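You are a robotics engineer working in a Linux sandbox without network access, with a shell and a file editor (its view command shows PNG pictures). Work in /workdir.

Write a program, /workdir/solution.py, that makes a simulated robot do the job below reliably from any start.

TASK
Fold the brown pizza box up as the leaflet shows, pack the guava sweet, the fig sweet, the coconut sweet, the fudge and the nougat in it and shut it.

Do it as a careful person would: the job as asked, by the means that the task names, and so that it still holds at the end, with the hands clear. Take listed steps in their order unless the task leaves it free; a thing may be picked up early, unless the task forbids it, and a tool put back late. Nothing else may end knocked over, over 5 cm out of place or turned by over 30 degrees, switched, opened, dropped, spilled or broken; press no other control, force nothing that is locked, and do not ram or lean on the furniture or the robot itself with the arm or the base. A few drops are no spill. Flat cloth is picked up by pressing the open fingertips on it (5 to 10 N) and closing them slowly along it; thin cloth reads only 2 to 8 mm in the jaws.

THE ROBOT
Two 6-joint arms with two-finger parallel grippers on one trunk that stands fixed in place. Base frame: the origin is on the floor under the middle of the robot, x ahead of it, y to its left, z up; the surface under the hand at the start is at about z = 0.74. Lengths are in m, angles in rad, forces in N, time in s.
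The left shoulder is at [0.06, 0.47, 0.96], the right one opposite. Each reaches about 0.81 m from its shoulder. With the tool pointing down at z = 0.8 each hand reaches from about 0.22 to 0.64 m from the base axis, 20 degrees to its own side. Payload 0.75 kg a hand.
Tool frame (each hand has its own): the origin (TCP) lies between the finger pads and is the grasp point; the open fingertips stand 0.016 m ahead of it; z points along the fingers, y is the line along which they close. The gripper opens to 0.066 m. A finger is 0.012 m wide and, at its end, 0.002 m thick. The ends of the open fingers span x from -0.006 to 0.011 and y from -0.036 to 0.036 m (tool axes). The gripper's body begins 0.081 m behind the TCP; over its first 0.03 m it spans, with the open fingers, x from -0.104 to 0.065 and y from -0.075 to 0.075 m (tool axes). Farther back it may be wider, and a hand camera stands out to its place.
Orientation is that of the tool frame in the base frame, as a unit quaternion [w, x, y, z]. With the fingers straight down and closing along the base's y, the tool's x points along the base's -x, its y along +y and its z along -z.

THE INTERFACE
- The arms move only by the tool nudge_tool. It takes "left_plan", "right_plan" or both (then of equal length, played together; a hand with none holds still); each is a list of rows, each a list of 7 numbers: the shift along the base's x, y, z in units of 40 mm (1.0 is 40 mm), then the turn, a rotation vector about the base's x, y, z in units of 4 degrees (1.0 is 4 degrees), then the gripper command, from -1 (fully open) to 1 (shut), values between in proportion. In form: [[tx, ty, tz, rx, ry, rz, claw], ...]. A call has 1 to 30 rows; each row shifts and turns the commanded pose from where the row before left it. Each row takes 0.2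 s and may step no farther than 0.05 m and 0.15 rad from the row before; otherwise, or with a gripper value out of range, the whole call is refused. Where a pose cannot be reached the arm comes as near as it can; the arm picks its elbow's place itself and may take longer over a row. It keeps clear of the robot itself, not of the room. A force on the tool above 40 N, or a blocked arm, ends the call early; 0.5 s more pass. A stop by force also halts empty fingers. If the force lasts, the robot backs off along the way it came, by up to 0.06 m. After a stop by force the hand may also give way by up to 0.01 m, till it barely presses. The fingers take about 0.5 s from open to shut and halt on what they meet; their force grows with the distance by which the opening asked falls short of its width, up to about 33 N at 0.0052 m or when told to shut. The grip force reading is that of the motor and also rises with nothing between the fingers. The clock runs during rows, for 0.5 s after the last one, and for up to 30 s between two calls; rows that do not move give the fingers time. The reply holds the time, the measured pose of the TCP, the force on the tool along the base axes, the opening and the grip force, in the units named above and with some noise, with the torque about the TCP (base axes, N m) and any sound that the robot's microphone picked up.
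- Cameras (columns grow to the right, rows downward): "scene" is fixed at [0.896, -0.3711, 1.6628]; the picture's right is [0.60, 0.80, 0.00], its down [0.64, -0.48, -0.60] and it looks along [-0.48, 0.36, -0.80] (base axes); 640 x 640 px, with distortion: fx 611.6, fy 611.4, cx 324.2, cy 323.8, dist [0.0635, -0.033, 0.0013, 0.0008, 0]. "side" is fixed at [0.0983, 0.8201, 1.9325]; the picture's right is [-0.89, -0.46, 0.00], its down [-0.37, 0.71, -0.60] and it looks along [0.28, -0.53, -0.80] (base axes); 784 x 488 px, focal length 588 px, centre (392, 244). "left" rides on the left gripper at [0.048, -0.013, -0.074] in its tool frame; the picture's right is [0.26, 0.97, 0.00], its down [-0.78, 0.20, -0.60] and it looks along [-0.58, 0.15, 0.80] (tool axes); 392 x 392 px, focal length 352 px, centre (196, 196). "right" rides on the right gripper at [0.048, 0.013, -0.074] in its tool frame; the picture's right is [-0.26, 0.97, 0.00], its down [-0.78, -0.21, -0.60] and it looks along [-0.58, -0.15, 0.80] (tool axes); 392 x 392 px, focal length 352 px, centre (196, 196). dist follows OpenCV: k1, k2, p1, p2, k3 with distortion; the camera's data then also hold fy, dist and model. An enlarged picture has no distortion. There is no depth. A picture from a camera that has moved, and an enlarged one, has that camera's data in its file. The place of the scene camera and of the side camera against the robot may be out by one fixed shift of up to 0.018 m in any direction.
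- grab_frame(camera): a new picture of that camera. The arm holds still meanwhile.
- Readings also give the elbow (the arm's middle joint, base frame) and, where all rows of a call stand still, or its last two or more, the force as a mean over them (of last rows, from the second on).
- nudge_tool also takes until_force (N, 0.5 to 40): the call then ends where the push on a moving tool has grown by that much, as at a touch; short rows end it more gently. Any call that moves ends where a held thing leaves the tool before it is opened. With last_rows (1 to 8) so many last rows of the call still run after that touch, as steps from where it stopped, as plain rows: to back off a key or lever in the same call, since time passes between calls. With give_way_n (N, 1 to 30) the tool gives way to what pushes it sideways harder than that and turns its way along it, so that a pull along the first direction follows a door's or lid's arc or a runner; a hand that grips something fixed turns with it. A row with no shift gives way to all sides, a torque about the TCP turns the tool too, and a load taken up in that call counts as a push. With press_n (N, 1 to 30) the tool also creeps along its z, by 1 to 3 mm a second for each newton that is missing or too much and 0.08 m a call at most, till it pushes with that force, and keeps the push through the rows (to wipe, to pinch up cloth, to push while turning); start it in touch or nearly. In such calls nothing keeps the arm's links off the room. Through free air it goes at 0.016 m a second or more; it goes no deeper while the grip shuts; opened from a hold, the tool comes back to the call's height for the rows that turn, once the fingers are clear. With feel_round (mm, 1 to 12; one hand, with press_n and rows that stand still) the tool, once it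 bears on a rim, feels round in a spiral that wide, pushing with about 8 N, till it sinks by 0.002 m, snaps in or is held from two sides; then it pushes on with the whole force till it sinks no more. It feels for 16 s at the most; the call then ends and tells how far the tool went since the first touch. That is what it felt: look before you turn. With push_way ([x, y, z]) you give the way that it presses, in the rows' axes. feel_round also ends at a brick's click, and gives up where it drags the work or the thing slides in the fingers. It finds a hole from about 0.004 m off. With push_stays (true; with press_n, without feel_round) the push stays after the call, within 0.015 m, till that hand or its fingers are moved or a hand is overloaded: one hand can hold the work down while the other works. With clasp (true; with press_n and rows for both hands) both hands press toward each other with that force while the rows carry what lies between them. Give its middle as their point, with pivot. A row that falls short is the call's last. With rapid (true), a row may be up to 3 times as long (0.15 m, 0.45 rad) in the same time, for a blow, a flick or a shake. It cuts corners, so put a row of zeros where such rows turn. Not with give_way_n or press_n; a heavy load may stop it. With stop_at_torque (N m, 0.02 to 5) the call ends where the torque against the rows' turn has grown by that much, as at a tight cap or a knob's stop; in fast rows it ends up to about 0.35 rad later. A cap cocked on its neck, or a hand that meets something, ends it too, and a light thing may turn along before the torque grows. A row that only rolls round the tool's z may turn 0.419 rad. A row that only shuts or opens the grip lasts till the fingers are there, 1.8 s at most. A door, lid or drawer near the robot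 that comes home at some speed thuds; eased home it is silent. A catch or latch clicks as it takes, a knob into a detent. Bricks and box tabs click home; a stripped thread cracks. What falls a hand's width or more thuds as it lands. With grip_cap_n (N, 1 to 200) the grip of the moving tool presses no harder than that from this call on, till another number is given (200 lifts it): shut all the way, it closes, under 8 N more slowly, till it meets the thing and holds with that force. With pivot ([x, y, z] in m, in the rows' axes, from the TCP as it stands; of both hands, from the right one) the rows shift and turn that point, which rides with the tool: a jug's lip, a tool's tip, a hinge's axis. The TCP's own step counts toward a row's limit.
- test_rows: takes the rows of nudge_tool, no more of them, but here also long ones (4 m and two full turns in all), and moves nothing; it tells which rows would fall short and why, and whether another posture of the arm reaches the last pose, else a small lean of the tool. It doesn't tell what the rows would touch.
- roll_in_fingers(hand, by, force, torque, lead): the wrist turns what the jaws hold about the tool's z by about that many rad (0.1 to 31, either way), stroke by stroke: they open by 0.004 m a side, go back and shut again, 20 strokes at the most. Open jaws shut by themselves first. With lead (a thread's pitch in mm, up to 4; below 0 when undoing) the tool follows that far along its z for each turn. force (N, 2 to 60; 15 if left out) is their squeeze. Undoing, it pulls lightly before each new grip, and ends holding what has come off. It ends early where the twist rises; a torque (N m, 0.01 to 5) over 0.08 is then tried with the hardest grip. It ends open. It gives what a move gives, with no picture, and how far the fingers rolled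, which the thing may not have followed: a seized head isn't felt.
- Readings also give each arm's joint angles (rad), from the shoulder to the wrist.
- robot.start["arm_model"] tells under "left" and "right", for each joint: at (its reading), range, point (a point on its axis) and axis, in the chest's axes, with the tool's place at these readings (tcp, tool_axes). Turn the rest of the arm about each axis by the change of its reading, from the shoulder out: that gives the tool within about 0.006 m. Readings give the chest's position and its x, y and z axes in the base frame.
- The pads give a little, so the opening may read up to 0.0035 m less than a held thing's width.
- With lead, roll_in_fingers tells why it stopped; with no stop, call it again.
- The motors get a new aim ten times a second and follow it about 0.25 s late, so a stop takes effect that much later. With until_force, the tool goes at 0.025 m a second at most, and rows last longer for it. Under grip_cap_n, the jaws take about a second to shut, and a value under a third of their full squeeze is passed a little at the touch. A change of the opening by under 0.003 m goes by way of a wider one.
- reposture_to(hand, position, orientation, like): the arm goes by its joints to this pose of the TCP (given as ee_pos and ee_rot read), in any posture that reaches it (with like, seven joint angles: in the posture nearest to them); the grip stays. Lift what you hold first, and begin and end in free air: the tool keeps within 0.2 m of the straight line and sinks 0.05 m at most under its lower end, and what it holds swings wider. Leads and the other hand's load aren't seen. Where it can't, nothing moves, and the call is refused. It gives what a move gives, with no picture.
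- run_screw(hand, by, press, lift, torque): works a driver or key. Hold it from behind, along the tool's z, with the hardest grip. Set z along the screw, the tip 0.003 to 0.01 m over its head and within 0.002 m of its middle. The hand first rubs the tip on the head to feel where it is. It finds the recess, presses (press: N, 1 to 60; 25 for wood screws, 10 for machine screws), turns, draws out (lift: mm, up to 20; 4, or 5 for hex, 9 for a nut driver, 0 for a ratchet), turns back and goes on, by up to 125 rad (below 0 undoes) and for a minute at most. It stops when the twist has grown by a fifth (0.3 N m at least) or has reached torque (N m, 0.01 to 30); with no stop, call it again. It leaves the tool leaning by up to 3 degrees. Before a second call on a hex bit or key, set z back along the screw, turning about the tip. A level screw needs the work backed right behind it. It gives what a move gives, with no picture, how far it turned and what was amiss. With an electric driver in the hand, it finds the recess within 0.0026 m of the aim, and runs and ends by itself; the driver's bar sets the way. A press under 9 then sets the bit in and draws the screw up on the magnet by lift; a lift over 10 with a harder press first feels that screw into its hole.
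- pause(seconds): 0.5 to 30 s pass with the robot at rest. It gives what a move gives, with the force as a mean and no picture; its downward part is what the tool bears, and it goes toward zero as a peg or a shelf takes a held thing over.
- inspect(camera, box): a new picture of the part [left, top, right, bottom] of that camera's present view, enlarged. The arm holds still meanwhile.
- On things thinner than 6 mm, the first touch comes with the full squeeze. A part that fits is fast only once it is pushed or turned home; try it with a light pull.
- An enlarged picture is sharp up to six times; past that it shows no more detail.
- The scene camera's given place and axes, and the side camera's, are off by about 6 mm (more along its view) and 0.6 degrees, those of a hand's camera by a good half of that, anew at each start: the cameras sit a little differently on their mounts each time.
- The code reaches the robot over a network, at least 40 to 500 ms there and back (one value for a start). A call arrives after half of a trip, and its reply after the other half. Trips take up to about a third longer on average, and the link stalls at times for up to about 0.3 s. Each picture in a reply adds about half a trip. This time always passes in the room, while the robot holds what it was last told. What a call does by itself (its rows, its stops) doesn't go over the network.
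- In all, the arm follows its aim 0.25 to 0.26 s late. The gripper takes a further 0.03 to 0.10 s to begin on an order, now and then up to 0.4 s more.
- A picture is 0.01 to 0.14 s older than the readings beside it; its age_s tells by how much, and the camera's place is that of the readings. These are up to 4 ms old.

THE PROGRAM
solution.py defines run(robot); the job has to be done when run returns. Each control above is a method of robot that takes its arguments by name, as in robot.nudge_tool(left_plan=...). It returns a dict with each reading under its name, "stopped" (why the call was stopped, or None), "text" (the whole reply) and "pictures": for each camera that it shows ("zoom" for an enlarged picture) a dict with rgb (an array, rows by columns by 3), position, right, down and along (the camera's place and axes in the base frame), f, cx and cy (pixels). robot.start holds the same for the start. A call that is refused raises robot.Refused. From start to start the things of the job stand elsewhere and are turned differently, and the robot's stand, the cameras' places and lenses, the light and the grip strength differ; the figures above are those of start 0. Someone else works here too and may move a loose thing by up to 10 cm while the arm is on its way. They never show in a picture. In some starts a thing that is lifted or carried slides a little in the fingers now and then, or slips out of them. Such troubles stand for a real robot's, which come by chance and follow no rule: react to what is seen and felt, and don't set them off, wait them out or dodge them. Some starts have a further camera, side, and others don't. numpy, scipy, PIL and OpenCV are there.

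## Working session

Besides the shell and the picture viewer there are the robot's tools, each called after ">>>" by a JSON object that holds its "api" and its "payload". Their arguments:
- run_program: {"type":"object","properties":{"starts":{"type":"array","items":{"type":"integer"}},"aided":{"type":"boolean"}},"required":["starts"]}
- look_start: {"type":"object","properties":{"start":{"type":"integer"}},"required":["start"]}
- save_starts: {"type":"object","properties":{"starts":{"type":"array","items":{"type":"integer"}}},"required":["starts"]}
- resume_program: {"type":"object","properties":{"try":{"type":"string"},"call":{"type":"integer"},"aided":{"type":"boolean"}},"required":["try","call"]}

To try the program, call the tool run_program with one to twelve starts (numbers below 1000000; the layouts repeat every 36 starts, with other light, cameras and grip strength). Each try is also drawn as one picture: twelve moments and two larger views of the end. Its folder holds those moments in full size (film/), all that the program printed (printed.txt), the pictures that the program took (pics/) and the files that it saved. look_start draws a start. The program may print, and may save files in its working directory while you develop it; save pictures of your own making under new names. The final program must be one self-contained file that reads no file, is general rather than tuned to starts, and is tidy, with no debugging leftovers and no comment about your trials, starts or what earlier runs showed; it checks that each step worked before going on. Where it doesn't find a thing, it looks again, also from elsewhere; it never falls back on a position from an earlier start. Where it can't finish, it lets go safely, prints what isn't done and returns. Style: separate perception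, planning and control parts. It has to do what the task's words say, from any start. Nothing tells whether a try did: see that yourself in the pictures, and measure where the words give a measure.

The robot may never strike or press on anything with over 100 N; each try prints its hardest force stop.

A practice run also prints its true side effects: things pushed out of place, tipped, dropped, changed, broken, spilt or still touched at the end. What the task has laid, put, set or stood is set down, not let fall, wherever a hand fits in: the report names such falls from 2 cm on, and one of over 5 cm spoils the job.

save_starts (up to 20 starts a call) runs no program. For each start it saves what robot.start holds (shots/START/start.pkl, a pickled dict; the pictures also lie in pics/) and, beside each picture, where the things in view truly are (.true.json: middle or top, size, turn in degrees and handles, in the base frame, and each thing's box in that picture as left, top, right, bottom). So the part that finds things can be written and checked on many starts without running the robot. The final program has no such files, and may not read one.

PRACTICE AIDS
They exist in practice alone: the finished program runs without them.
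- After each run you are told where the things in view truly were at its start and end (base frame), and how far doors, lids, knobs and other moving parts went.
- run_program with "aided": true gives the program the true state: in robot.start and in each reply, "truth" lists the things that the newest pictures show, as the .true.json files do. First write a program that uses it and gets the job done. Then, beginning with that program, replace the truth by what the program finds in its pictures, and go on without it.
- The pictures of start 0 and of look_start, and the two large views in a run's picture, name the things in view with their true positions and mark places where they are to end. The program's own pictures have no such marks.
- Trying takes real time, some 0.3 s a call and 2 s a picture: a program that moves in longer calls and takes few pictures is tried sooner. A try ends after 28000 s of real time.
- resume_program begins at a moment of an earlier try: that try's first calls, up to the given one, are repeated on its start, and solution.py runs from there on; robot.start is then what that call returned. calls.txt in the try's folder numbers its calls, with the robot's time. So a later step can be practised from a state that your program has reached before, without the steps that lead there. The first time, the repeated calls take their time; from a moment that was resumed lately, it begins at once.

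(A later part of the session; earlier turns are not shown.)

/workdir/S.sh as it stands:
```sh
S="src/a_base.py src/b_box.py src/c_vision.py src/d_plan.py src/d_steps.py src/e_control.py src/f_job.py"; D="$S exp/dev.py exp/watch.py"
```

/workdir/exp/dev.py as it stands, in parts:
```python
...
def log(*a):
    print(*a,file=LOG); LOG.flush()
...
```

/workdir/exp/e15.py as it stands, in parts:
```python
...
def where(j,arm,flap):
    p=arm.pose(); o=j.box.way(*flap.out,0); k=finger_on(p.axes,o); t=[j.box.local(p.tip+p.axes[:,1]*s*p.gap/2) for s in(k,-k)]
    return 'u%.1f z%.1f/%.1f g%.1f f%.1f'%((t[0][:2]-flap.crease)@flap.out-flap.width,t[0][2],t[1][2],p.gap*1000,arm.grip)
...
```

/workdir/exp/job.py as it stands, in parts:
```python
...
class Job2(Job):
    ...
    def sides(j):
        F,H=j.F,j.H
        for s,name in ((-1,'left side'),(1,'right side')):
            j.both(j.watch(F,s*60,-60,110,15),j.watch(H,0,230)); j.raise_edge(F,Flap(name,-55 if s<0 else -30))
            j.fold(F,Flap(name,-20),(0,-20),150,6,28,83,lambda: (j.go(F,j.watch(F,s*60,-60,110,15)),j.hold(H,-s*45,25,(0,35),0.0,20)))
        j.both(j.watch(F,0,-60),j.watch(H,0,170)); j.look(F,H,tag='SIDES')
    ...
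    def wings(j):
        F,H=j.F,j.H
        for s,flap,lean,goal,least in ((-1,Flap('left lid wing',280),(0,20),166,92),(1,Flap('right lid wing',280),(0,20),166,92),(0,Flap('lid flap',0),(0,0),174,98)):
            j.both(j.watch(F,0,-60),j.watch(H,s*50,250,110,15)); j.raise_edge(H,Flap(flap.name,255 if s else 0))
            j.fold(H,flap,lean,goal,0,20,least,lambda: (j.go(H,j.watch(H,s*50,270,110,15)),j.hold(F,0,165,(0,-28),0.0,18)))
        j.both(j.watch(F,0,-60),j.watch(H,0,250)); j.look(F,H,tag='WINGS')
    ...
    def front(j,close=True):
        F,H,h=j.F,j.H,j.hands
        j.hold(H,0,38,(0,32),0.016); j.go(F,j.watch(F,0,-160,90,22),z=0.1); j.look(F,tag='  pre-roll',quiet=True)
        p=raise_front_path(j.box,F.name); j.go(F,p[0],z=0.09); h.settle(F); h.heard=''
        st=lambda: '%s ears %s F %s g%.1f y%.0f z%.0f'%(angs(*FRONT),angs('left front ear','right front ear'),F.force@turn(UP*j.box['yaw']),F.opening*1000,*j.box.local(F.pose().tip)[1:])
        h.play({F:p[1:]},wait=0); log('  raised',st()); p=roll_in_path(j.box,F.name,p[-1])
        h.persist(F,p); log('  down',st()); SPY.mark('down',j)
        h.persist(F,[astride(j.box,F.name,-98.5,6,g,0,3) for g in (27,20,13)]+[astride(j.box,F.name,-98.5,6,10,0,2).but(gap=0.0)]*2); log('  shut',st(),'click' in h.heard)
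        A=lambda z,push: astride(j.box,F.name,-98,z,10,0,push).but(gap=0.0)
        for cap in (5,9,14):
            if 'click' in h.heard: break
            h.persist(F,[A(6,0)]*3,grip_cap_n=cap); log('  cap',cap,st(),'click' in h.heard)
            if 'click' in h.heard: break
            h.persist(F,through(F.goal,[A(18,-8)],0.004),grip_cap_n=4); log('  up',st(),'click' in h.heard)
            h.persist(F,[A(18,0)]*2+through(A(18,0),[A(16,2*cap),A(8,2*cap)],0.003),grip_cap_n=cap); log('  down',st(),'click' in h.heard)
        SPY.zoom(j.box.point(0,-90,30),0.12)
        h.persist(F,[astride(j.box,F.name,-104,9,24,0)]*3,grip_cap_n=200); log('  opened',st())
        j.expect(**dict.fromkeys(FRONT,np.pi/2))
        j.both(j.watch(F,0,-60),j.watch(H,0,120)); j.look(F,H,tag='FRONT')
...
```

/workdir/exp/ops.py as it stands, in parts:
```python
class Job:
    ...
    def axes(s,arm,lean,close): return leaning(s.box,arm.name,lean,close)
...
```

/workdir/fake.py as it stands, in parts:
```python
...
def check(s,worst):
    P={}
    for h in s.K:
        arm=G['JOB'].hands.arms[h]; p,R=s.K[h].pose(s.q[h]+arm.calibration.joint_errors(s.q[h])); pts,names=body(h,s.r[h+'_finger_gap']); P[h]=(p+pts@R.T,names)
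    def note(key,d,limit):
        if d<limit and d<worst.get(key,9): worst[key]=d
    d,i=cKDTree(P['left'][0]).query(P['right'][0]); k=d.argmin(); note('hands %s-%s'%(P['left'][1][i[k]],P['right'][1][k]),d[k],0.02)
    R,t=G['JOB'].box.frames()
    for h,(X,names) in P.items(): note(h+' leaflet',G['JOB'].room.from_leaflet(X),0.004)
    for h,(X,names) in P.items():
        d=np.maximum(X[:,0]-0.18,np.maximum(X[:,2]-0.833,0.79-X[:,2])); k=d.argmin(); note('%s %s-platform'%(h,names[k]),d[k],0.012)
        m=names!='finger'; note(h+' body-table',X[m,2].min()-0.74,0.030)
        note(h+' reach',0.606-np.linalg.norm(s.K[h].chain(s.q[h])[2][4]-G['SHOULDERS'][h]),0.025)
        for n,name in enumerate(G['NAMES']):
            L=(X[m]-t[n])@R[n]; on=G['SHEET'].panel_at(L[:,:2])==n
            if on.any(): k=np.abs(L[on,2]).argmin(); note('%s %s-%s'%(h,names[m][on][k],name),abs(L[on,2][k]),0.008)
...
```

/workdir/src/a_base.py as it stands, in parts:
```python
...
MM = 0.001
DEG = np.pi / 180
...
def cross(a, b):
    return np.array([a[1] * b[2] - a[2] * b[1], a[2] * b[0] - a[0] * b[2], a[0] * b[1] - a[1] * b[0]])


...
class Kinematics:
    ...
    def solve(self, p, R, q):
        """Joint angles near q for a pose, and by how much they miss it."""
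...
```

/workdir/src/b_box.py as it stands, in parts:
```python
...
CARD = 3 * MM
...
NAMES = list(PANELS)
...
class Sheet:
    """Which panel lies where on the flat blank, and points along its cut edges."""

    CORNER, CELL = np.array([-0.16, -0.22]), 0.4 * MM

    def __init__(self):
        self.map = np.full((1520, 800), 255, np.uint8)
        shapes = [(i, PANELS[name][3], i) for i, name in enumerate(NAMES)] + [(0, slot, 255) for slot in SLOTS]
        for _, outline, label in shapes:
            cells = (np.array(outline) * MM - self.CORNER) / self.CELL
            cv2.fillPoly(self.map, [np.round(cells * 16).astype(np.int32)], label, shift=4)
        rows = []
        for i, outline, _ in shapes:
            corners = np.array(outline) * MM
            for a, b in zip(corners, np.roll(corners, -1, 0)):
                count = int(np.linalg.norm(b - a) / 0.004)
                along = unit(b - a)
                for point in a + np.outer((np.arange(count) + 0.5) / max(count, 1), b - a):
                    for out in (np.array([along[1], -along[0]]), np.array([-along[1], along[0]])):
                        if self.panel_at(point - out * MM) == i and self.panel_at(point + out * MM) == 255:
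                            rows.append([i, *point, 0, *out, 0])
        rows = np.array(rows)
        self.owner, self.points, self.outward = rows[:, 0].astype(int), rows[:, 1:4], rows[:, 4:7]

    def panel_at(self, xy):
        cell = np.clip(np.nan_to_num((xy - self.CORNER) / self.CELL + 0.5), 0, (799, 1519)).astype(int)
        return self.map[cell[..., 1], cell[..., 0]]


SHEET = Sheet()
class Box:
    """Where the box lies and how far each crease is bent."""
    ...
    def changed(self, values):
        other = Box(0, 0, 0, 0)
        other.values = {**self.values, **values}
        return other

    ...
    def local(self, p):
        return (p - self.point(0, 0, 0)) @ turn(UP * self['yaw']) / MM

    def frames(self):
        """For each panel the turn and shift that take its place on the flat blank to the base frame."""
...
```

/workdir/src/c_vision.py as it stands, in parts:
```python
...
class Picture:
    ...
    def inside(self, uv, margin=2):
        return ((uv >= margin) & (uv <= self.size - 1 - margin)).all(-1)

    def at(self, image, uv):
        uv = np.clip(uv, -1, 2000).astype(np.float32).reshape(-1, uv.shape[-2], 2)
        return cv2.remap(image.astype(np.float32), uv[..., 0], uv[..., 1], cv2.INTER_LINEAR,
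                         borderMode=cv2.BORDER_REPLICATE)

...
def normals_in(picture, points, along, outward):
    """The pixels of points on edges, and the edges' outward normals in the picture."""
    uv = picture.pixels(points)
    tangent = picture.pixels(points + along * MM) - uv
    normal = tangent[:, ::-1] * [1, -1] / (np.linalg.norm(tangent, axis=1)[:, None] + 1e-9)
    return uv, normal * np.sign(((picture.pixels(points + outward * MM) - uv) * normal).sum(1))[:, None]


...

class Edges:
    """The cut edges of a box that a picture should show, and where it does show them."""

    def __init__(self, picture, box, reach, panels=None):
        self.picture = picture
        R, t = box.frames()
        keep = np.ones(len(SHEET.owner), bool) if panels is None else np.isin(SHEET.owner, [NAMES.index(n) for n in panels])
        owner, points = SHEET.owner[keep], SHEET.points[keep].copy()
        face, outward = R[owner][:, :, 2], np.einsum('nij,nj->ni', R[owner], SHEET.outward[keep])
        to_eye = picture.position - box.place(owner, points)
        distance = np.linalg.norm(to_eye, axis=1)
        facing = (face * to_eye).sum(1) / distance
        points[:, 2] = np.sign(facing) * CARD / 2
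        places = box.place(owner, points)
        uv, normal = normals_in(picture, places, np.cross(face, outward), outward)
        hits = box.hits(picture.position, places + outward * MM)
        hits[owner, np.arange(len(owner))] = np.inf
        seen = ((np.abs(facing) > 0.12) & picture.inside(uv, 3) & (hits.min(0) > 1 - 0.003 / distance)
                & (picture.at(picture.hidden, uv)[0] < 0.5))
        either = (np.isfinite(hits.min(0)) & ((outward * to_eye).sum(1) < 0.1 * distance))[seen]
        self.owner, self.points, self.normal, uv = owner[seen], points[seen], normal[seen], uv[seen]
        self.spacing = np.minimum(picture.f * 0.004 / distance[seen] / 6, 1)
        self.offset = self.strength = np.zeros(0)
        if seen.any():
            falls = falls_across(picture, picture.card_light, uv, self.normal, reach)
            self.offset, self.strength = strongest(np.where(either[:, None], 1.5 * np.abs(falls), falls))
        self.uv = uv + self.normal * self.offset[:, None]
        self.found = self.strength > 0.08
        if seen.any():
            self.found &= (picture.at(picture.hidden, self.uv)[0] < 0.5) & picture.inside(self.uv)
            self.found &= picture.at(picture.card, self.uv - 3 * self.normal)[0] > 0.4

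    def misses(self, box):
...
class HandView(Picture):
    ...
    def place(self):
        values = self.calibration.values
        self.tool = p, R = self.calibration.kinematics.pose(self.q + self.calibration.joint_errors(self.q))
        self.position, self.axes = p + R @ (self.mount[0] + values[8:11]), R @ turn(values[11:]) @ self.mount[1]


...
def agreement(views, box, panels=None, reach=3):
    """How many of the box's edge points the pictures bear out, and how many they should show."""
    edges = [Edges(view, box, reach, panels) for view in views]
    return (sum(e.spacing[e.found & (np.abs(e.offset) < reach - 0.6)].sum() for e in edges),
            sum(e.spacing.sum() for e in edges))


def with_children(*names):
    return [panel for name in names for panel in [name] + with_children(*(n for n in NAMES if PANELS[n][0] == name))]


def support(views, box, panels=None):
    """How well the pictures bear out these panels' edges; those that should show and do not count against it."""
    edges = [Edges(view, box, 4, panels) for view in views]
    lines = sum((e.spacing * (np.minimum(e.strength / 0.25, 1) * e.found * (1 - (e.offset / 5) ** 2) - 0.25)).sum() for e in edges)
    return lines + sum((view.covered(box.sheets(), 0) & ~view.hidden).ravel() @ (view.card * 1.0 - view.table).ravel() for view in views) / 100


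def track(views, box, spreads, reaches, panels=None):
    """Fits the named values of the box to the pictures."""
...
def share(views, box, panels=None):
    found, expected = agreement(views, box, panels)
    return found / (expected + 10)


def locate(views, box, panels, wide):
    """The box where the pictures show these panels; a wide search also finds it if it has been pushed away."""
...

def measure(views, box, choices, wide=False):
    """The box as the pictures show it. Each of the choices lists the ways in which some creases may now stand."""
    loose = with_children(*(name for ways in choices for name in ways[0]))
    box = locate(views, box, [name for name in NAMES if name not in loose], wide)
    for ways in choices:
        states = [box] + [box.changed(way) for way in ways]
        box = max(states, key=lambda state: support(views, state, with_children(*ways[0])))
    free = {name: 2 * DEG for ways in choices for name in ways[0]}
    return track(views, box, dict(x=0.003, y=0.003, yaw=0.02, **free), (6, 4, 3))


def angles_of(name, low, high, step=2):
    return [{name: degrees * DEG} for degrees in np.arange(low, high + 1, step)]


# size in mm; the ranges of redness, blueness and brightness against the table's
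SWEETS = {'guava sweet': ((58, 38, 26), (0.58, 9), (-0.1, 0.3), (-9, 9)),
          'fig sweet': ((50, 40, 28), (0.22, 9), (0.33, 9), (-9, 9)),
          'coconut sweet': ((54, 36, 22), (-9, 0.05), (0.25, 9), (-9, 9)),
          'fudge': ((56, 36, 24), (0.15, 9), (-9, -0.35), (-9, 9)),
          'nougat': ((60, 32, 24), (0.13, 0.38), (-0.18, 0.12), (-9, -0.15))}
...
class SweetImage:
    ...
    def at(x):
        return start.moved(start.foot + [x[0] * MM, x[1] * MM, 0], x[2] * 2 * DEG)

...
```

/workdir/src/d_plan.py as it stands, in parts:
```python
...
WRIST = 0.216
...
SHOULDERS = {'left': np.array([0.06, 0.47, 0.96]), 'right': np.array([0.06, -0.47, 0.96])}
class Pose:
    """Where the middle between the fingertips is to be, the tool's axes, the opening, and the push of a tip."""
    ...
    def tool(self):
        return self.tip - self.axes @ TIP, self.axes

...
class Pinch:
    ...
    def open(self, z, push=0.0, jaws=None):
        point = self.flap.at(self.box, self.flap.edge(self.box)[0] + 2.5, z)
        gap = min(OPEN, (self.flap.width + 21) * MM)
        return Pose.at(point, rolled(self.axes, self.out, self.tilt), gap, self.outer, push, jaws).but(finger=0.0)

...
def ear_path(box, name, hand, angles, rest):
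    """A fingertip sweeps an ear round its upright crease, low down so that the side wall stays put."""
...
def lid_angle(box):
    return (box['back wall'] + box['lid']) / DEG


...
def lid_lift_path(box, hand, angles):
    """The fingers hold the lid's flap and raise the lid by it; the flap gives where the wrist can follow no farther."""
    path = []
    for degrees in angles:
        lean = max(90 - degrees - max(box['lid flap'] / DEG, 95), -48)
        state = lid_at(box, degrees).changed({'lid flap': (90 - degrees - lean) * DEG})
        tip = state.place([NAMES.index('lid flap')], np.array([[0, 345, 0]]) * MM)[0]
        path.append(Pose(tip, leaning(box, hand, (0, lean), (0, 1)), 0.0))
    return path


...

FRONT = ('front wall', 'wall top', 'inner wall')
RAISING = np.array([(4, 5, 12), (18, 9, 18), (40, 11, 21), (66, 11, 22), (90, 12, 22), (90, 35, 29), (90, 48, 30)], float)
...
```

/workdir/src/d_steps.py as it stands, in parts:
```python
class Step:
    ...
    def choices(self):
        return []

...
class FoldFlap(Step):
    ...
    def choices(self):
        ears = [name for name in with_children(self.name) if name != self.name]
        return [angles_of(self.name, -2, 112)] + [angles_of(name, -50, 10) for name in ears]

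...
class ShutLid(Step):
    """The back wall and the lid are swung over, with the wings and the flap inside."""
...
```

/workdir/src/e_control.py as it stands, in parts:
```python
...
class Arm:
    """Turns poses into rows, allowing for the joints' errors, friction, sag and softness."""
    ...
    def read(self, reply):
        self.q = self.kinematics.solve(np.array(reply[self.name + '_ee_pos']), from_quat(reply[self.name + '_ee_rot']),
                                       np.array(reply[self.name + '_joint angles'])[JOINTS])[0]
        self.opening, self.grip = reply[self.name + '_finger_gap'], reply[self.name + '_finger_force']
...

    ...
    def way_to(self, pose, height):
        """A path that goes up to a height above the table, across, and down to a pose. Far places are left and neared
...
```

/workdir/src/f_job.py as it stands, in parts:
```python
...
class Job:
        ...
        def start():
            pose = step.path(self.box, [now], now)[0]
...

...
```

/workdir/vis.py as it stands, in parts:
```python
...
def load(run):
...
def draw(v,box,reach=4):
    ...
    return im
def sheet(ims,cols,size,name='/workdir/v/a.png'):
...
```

View /workdir/v/a.png

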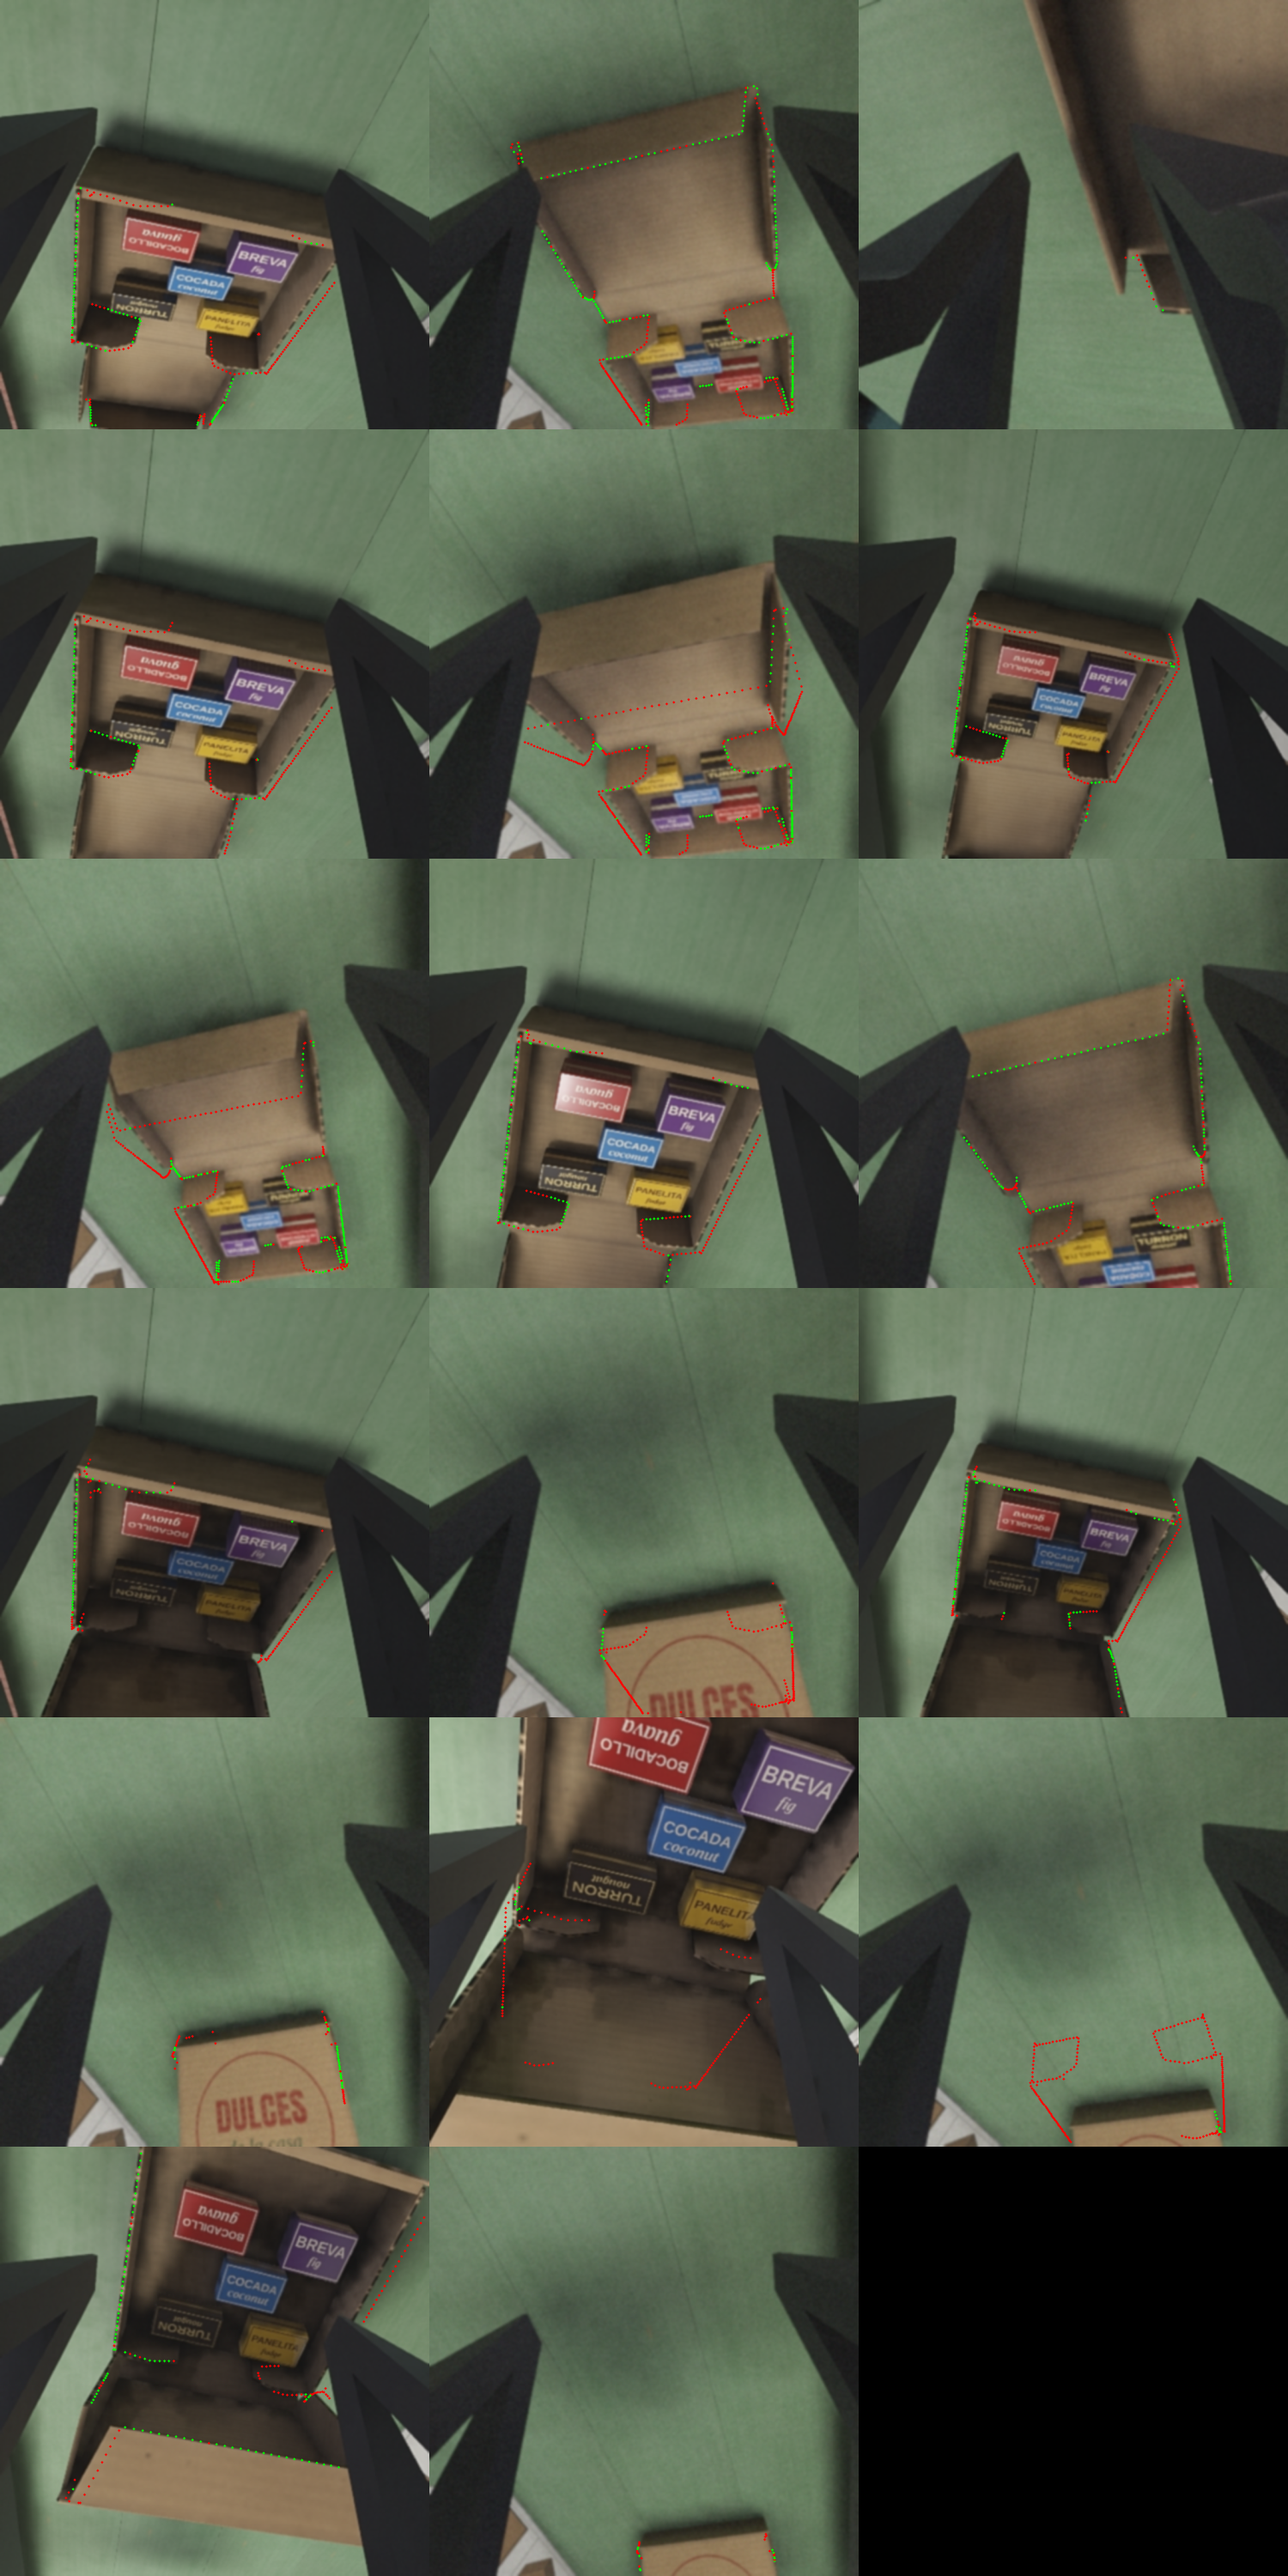

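```bash
cd /workdir; cat > /tmp/t.py <<'E'
exec(open('/workdir/vis.py').read())
st=pickle.load(open('/workdir/runs/032_start9/state.pkl','rb'))[91]['job']
b=Box(0,0,0,0).changed(st['box']['values']); start=pickle.load(open('/workdir/shots/9/start.pkl','rb')); A=Arm('right',start)
a=st['hands']['arms']['right']; A.calibration.values=a['calibration']['values']; A.aim=a['aim']; A.goal=Pose(**{k:v for k,v in a['goal'].items() if k!='CLASS'})
p=ear_path(b,'left back ear','right',[-62],-44)[0]; print(b.local(p.tip),p.tip,np.linalg.norm(p.tip-p.axes[:,2]*WRIST-SHOULDERS['right']), A.calibration.values*1000)
q=A.aim
for pose in A.way_to(p,0.07):
    q,m=A.kinematics.solve(*pose.tool(),q); print(np.degrees(q).round(),round(m,4),pose.tip*1000,round(np.linalg.norm(pose.tip-pose.axes[:,2]*WRIST-SHOULDERS['right']),3))
E
python3 /tmp/t.py
cat > /tmp/t2.py <<'E'
exec(open('/workdir/vis.py').read())
ims=[]
for run,ns in (('032_start0',None),('032_start9',None),('032_start22',None),('032_start30',None)):
    L=[l.split() for l in open(f'/workdir/runs/{run}/log.txt') if l.startswith('  look')]
    S=[s for s in load(run) if s['tag']=='look']; prev=None
    for s in S:
        b=s['box']
        for n in ('left side','right side','inner wall','left lid wing','right lid wing','lid flap'):
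            t=s['truth'].get(n,{}).get('now',0)
            if 1<t<30 and 0<b[n]/DEG<40 and abs(b[n]/DEG-t)>4 and (run,n,round(b[n],3))!=prev:
                prev=(run,n,round(b[n],3)); print(run,s['n'],n,round(b[n]/DEG),t); ims+=[draw(s['views'][0],b),draw(s['views'][0],b.changed({n:t*DEG}))]
sheet(ims[:12],4,330)
E
python3 /tmp/t2.py
```

```text
[-106.5   97.4   20.4] [ 0.5 -0.   0.8] 0.5994921100224292 [ 7.4  6.  -2.  12.4 -5.1 44.2 -0.2 -0.3  2.4  2.9 -3.1  3.1  1.6  0.2]
[ 33.   9. 109.   5.  60. -59.] 0.0 [ 369.1 -250.5  893.5] 0.397
[ 35.  15. 102.   7.  59. -58.] 0.0 [ 388.7 -219.2  881.6] 0.423
[ 36.  22.  95.   8.  60. -57.] 0.0 [ 408.3 -187.9  869.6] 0.45
[ 37.  28.  86.  10.  61. -57.] 0.0 [ 427.9 -156.7  857.7] 0.478
[ 38.  35.  77.  12.  63. -56.] 0.0 [ 447.6 -125.4  845.8] 0.507
[ 38.  43.  65.  13.  67. -56.] 0.0 [467.2 -94.1 833.9] 0.538
[ 39.  52.  50.  14.  72. -55.] 0.0 [486.8 -62.8 821.9] 0.57
[ 39.  69.  20.  15.  85. -52.] 0.0 [506.4 -31.5 810. ] 0.602
[ 39.  69.  24.  16.  81. -53.] 0.0 [506.4 -31.5 784.9] 0.6
[ 39.  70.  25.  16.  77. -54.] 0.0122 [506.4 -31.5 759.8] 0.599
032_start0 67 left side 2 10.2
032_start0 79 left side 24 17.9
032_start9 55 left side 26 13.2
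032_start30 50 left side 26 12.8
032_start30 269 left lid wing 20 16.0
032_start30 298 right lid wing 16 4.3
032_start30 320 right lid wing 10 16.8
```

View /workdir/v/a.png

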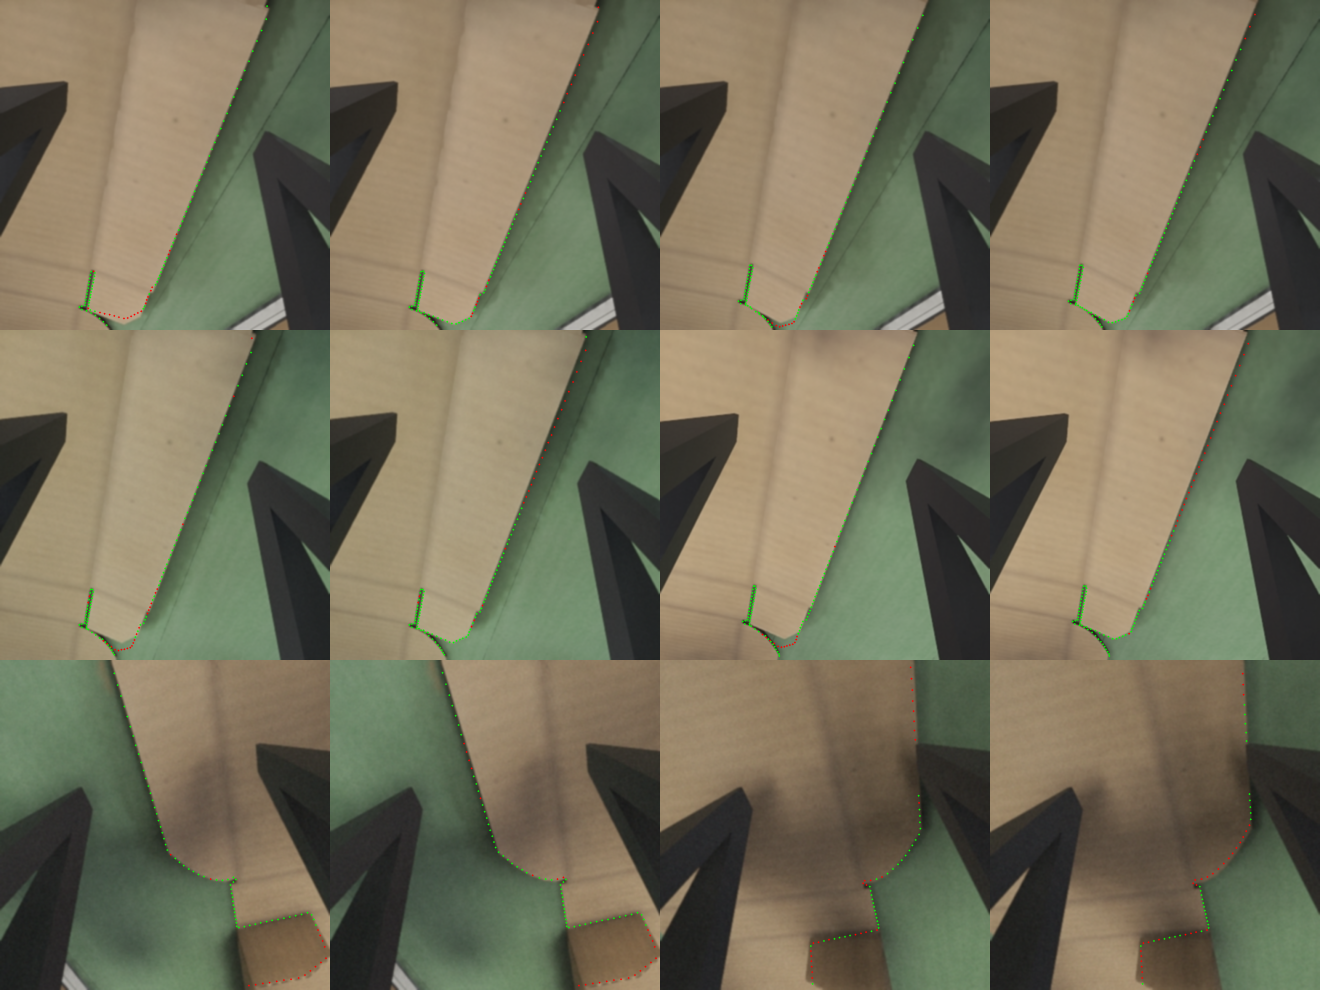

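```bash
cd /workdir; cp -r src /tmp/src_032; python3 - <<'E'
s=open('src/b_box.py').read()
s=s.replace('''    """Which panel lies where on the flat blank, and points along its cut edges."""''','''    """Which panel lies where on the flat blank, and points along the panels' cut edges and creases."""''')
s=s.replace('''                        if self.panel_at(point - out * MM) == i and self.panel_at(point + out * MM) == 255:
                            rows.append([i, *point, 0, *out, 0])
        rows = np.array(rows)
        self.owner, self.points, self.outward = rows[:, 0].astype(int), rows[:, 1:4], rows[:, 4:7]
''','''                        beyond = self.panel_at(point + out * MM)
                        if self.panel_at(point - out * MM) == i and beyond != i:
                            rows.append([i, i if beyond == 255 else beyond, *point, 0, *out, 0])
        rows = np.array(rows)
        self.owner, self.neighbour = rows[:, :2].T.astype(int)
        self.points, self.outward = rows[:, 2:5], rows[:, 5:8]
''')
open('src/b_box.py','w').write(s)
s=open('src/c_vision.py').read()
old=s[s.index('class Edges:'):s.index("        self.owner, self.points, self.normal, uv = owner[seen]")]
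new='''class Edges:
    """The cut edges and the outer folds of a box that a picture should show, and where it does show them."""

    def __init__(self, picture, box, reach, panels=None):
        self.picture = picture
        R, t = box.frames()
        cut, faces = SHEET.neighbour == SHEET.owner, R[:, :, 2]
        keep = cut | ((faces[SHEET.owner] * faces[SHEET.neighbour]).sum(1) < 0.8)
        if panels is not None:
            keep &= np.isin(SHEET.owner, [NAMES.index(name) for name in panels])
        owner, points, cut = SHEET.owner[keep], SHEET.points[keep].copy(), cut[keep]
        face, outward = faces[owner], np.einsum('nij,nj->ni', R[owner], SHEET.outward[keep])
        to_eye = picture.position - box.place(owner, points)
        distance = np.linalg.norm(to_eye, axis=1)
        facing = (face * to_eye).sum(1) / distance
        points[:, 2] = np.sign(facing) * CARD / 2
        places = box.place(owner, points)
        uv, normal = normals_in(picture, places, np.cross(face, outward), outward)
        hits = box.hits(picture.position, places + outward * MM)
        hits[owner, np.arange(len(owner))] = np.inf
        nearest = hits.min(0)
        seen = (np.where(cut, nearest > 1 - 0.001 / distance, np.isinf(nearest) & (facing < 0)) & (np.abs(facing) > 0.12)
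                & picture.inside(uv, 3) & (picture.at(picture.hidden, uv)[0] < 0.5))
        either = (np.isfinite(nearest) & ((outward * to_eye).sum(1) < 0.1 * distance))[seen]
'''
s=s.replace(old,new)
old=s[s.index('def measure('):s.index('def angles_of')]
new='''def measure(views, box, choices, wide=False):
    """The box as the pictures show it. Each of the choices lists the ways in which some creases may now stand."""
    loose = with_children(*(name for ways in choices for name in ways[0]))
    box = locate(views, box, [name for name in NAMES if name not in loose], wide)
    for index, ways in enumerate(choices):
        own = with_children(*ways[0])
        later = with_children(*(name for each in choices[index + 1:] for name in each[0]))
        states = sorted([box] + [box.changed(way) for way in ways], key=lambda state: -support(views, state, own))
        panels = [name for name in NAMES if name in own or name not in later]
        spreads = dict(x=0.003, y=0.003, yaw=0.02, **dict.fromkeys(ways[0], 2 * DEG))
        box = max((track(views, state, spreads, (8, 4), panels) for state in states[:TRIES if index == 0 else 1]),
                  key=lambda state: support(views, state, panels))
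    free = {name: 2 * DEG for ways in choices for name in ways[0]}
    return track(views, box, dict(x=0.003, y=0.003, yaw=0.02, **free), (6, 4, 3))


TRIES = 8


'''
s=s.replace(old,new).replace("def angles_of(name, low, high, step=2):","def angles_of(name, low, high, step=3):")
open('src/c_vision.py','w').write(s)
E
cat > /tmp/t2.py <<'E'
import sys
exec(open('/workdir/vis.py').read())
if len(sys.argv)>1: exec(sys.argv[1])
out=[]; t0=time.time()
for run in ('032_start0','032_start9','032_start22','032_start30'):
    S=load(run)
    for a,s in zip(S,S[1:]):
        if s['tag']!='look' or s['n']>430: continue
        for n in ('left side','right side','inner wall','left lid wing','right lid wing','lid flap'):
            t=s['truth'].get(n,{}).get('now',0)
            if 2<t<30 and abs(s['box'][n]-a['box'][n])>1e-6:
                p=a['box'].changed({'left side':np.pi/2,'right side':np.pi/2} if s['n']>240 else {})
                b=measure(s['views'],p,[angles_of(n,-2,40)]); out.append('%s %.0f/%.0f(%.0f)'%(n[0]+n.split()[-1][0],s['box'][n]/DEG,b[n]/DEG,t))
print(' | '.join(out),time.time()-t0)
E
python3 /tmp/t2.py & python3 /tmp/t2.py TRIES=15; wait
```

```text
ls 5/8(8) | ls 2/12(10) | ls 24/19(18) | rs 16/14(15) | ls 26/15(13) | rs 12/13(13) | rs 12/11(13) | ls 12/12(11) | ls 26/13(13) | rs 20/19(18) | iw 13/13(13) | lw 4/1(3) | lw 20/13(16) | rw 16/13(4) | rw 10/19(17) | rw 16/22(18) | lf 16/14(14) 46.126633405685425
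```

```bash
cd /workdir; cat > /tmp/t3.py <<'E'
exec(open('/workdir/vis.py').read())
S=load('032_start30'); ims=[]; n='right lid wing'
for a,s in zip(S,S[1:]):
    if s['n'] in(298,):
        p=a['box'].changed({'left side':np.pi/2,'right side':np.pi/2}); v=s['views']; print(s['truth'][n]['now'],s['truth']['box'],[p[k] for k in('x','y','yaw')])
        for d in (0,4,8,12,16):
            b=track(v,p.changed({n:d*DEG}),dict(x=0.003,y=0.003,yaw=0.02),(12,8,4,3)); print(d,round(support(v,b),1),np.round(agreement(v,b)),np.array([b['x']*1000,b['y']*1000,b['yaw']/DEG]))
            if d in(4,12): ims.append(draw(v[0],b))
sheet(ims,2,500)
E
python3 /tmp/t3.py
```

```text
4.3 {'name': 'brown pizza box', 'centre': [0.385, 0.043, 0.742], 'size': [0.183, 0.193, 0.003], 'yaw': 176.0, 'tilt': 0, 'foot_top_z': [0.74, 0.743]} [np.float64(0.38160766501377796), np.float64(0.05034329678393255), np.float64(3.1162310550137016)]
0 841.4 [ 7. 70.] [381.6  51.3 178.4]
4 853.4 [ 7. 70.] [381.2  51.2 178.1]
8 849.8 [ 7. 71.] [381.3  51.  178.3]
12 856.6 [11. 70.] [381.1  51.  178.2]
16 867.8 [15. 71.] [380.9  50.9 178. ]
```

View /workdir/v/a.png

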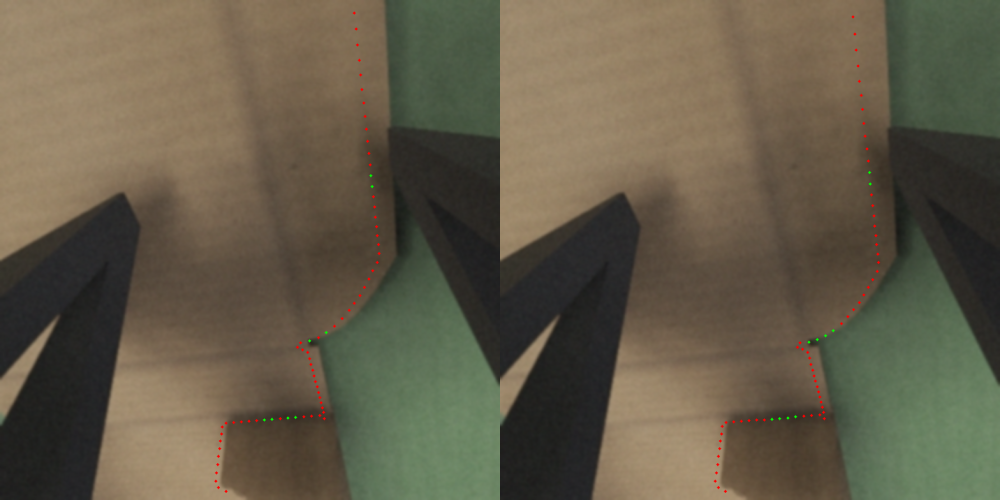

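```bash
cd /workdir; cat > /tmp/t3.py <<'E'
exec(open('/workdir/vis.py').read())
S=load('032_start30'); ims=[]; fix=dict.fromkeys(['left side','right side','left front ear','right front ear','left back ear','right back ear'],np.pi/2); fix.update({'lid flap':101*DEG,'left lid wing':101*DEG,'right lid wing':93*DEG})
base=[s for s in S if s['n']==438][0]['box'].changed(fix)
for s in S:
    if s['n'] in(438,449,452,455,465,468,481) :
        t0=time.time(); p=base if s['n']<470 else s['box'].changed(fix)
        b=measure(s['views'],p,ShutLid(base).choices()); T=s['truth']
        print(s['n'],'%.0f %.0f %.1f'%(b['x']*1000,b['y']*1000,b['yaw']/DEG),'BW %.0f lid %.0f'%(b['back wall']/DEG,b['lid']/DEG),T['back wall']['now'],T['lid']['now'],'share %.2f'%share(s['views'],b),'%.1fs'%(time.time()-t0))
        if s['n'] in(449,465,468): ims+=[draw(v,b) for v in s['views']]
sheet(ims,3,400)
E
python3 /tmp/t3.py
```

```text
438 362 34 179.3 BW 0 lid 1 0.0 -0.0 share 0.63 2.0s
449 363 35 178.8 BW 5 lid 9 13.4 -1.5 share 0.55 2.0s
452 364 34 178.8 BW 10 lid 4 13.4 -1.5 share 0.59 1.7s
455 362 30 179.2 BW 15 lid -0 13.4 -1.5 share 0.62 1.8s
465 362 31 179.6 BW 39 lid 79 90.5 63.1 share 0.70 1.9s
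468 363 32 179.5 BW 61 lid 50 90.5 63.1 share 0.60 1.9s
481 371 202 178.7 BW 56 lid 55 53.0 57.5 share 0.75 1.9s
```

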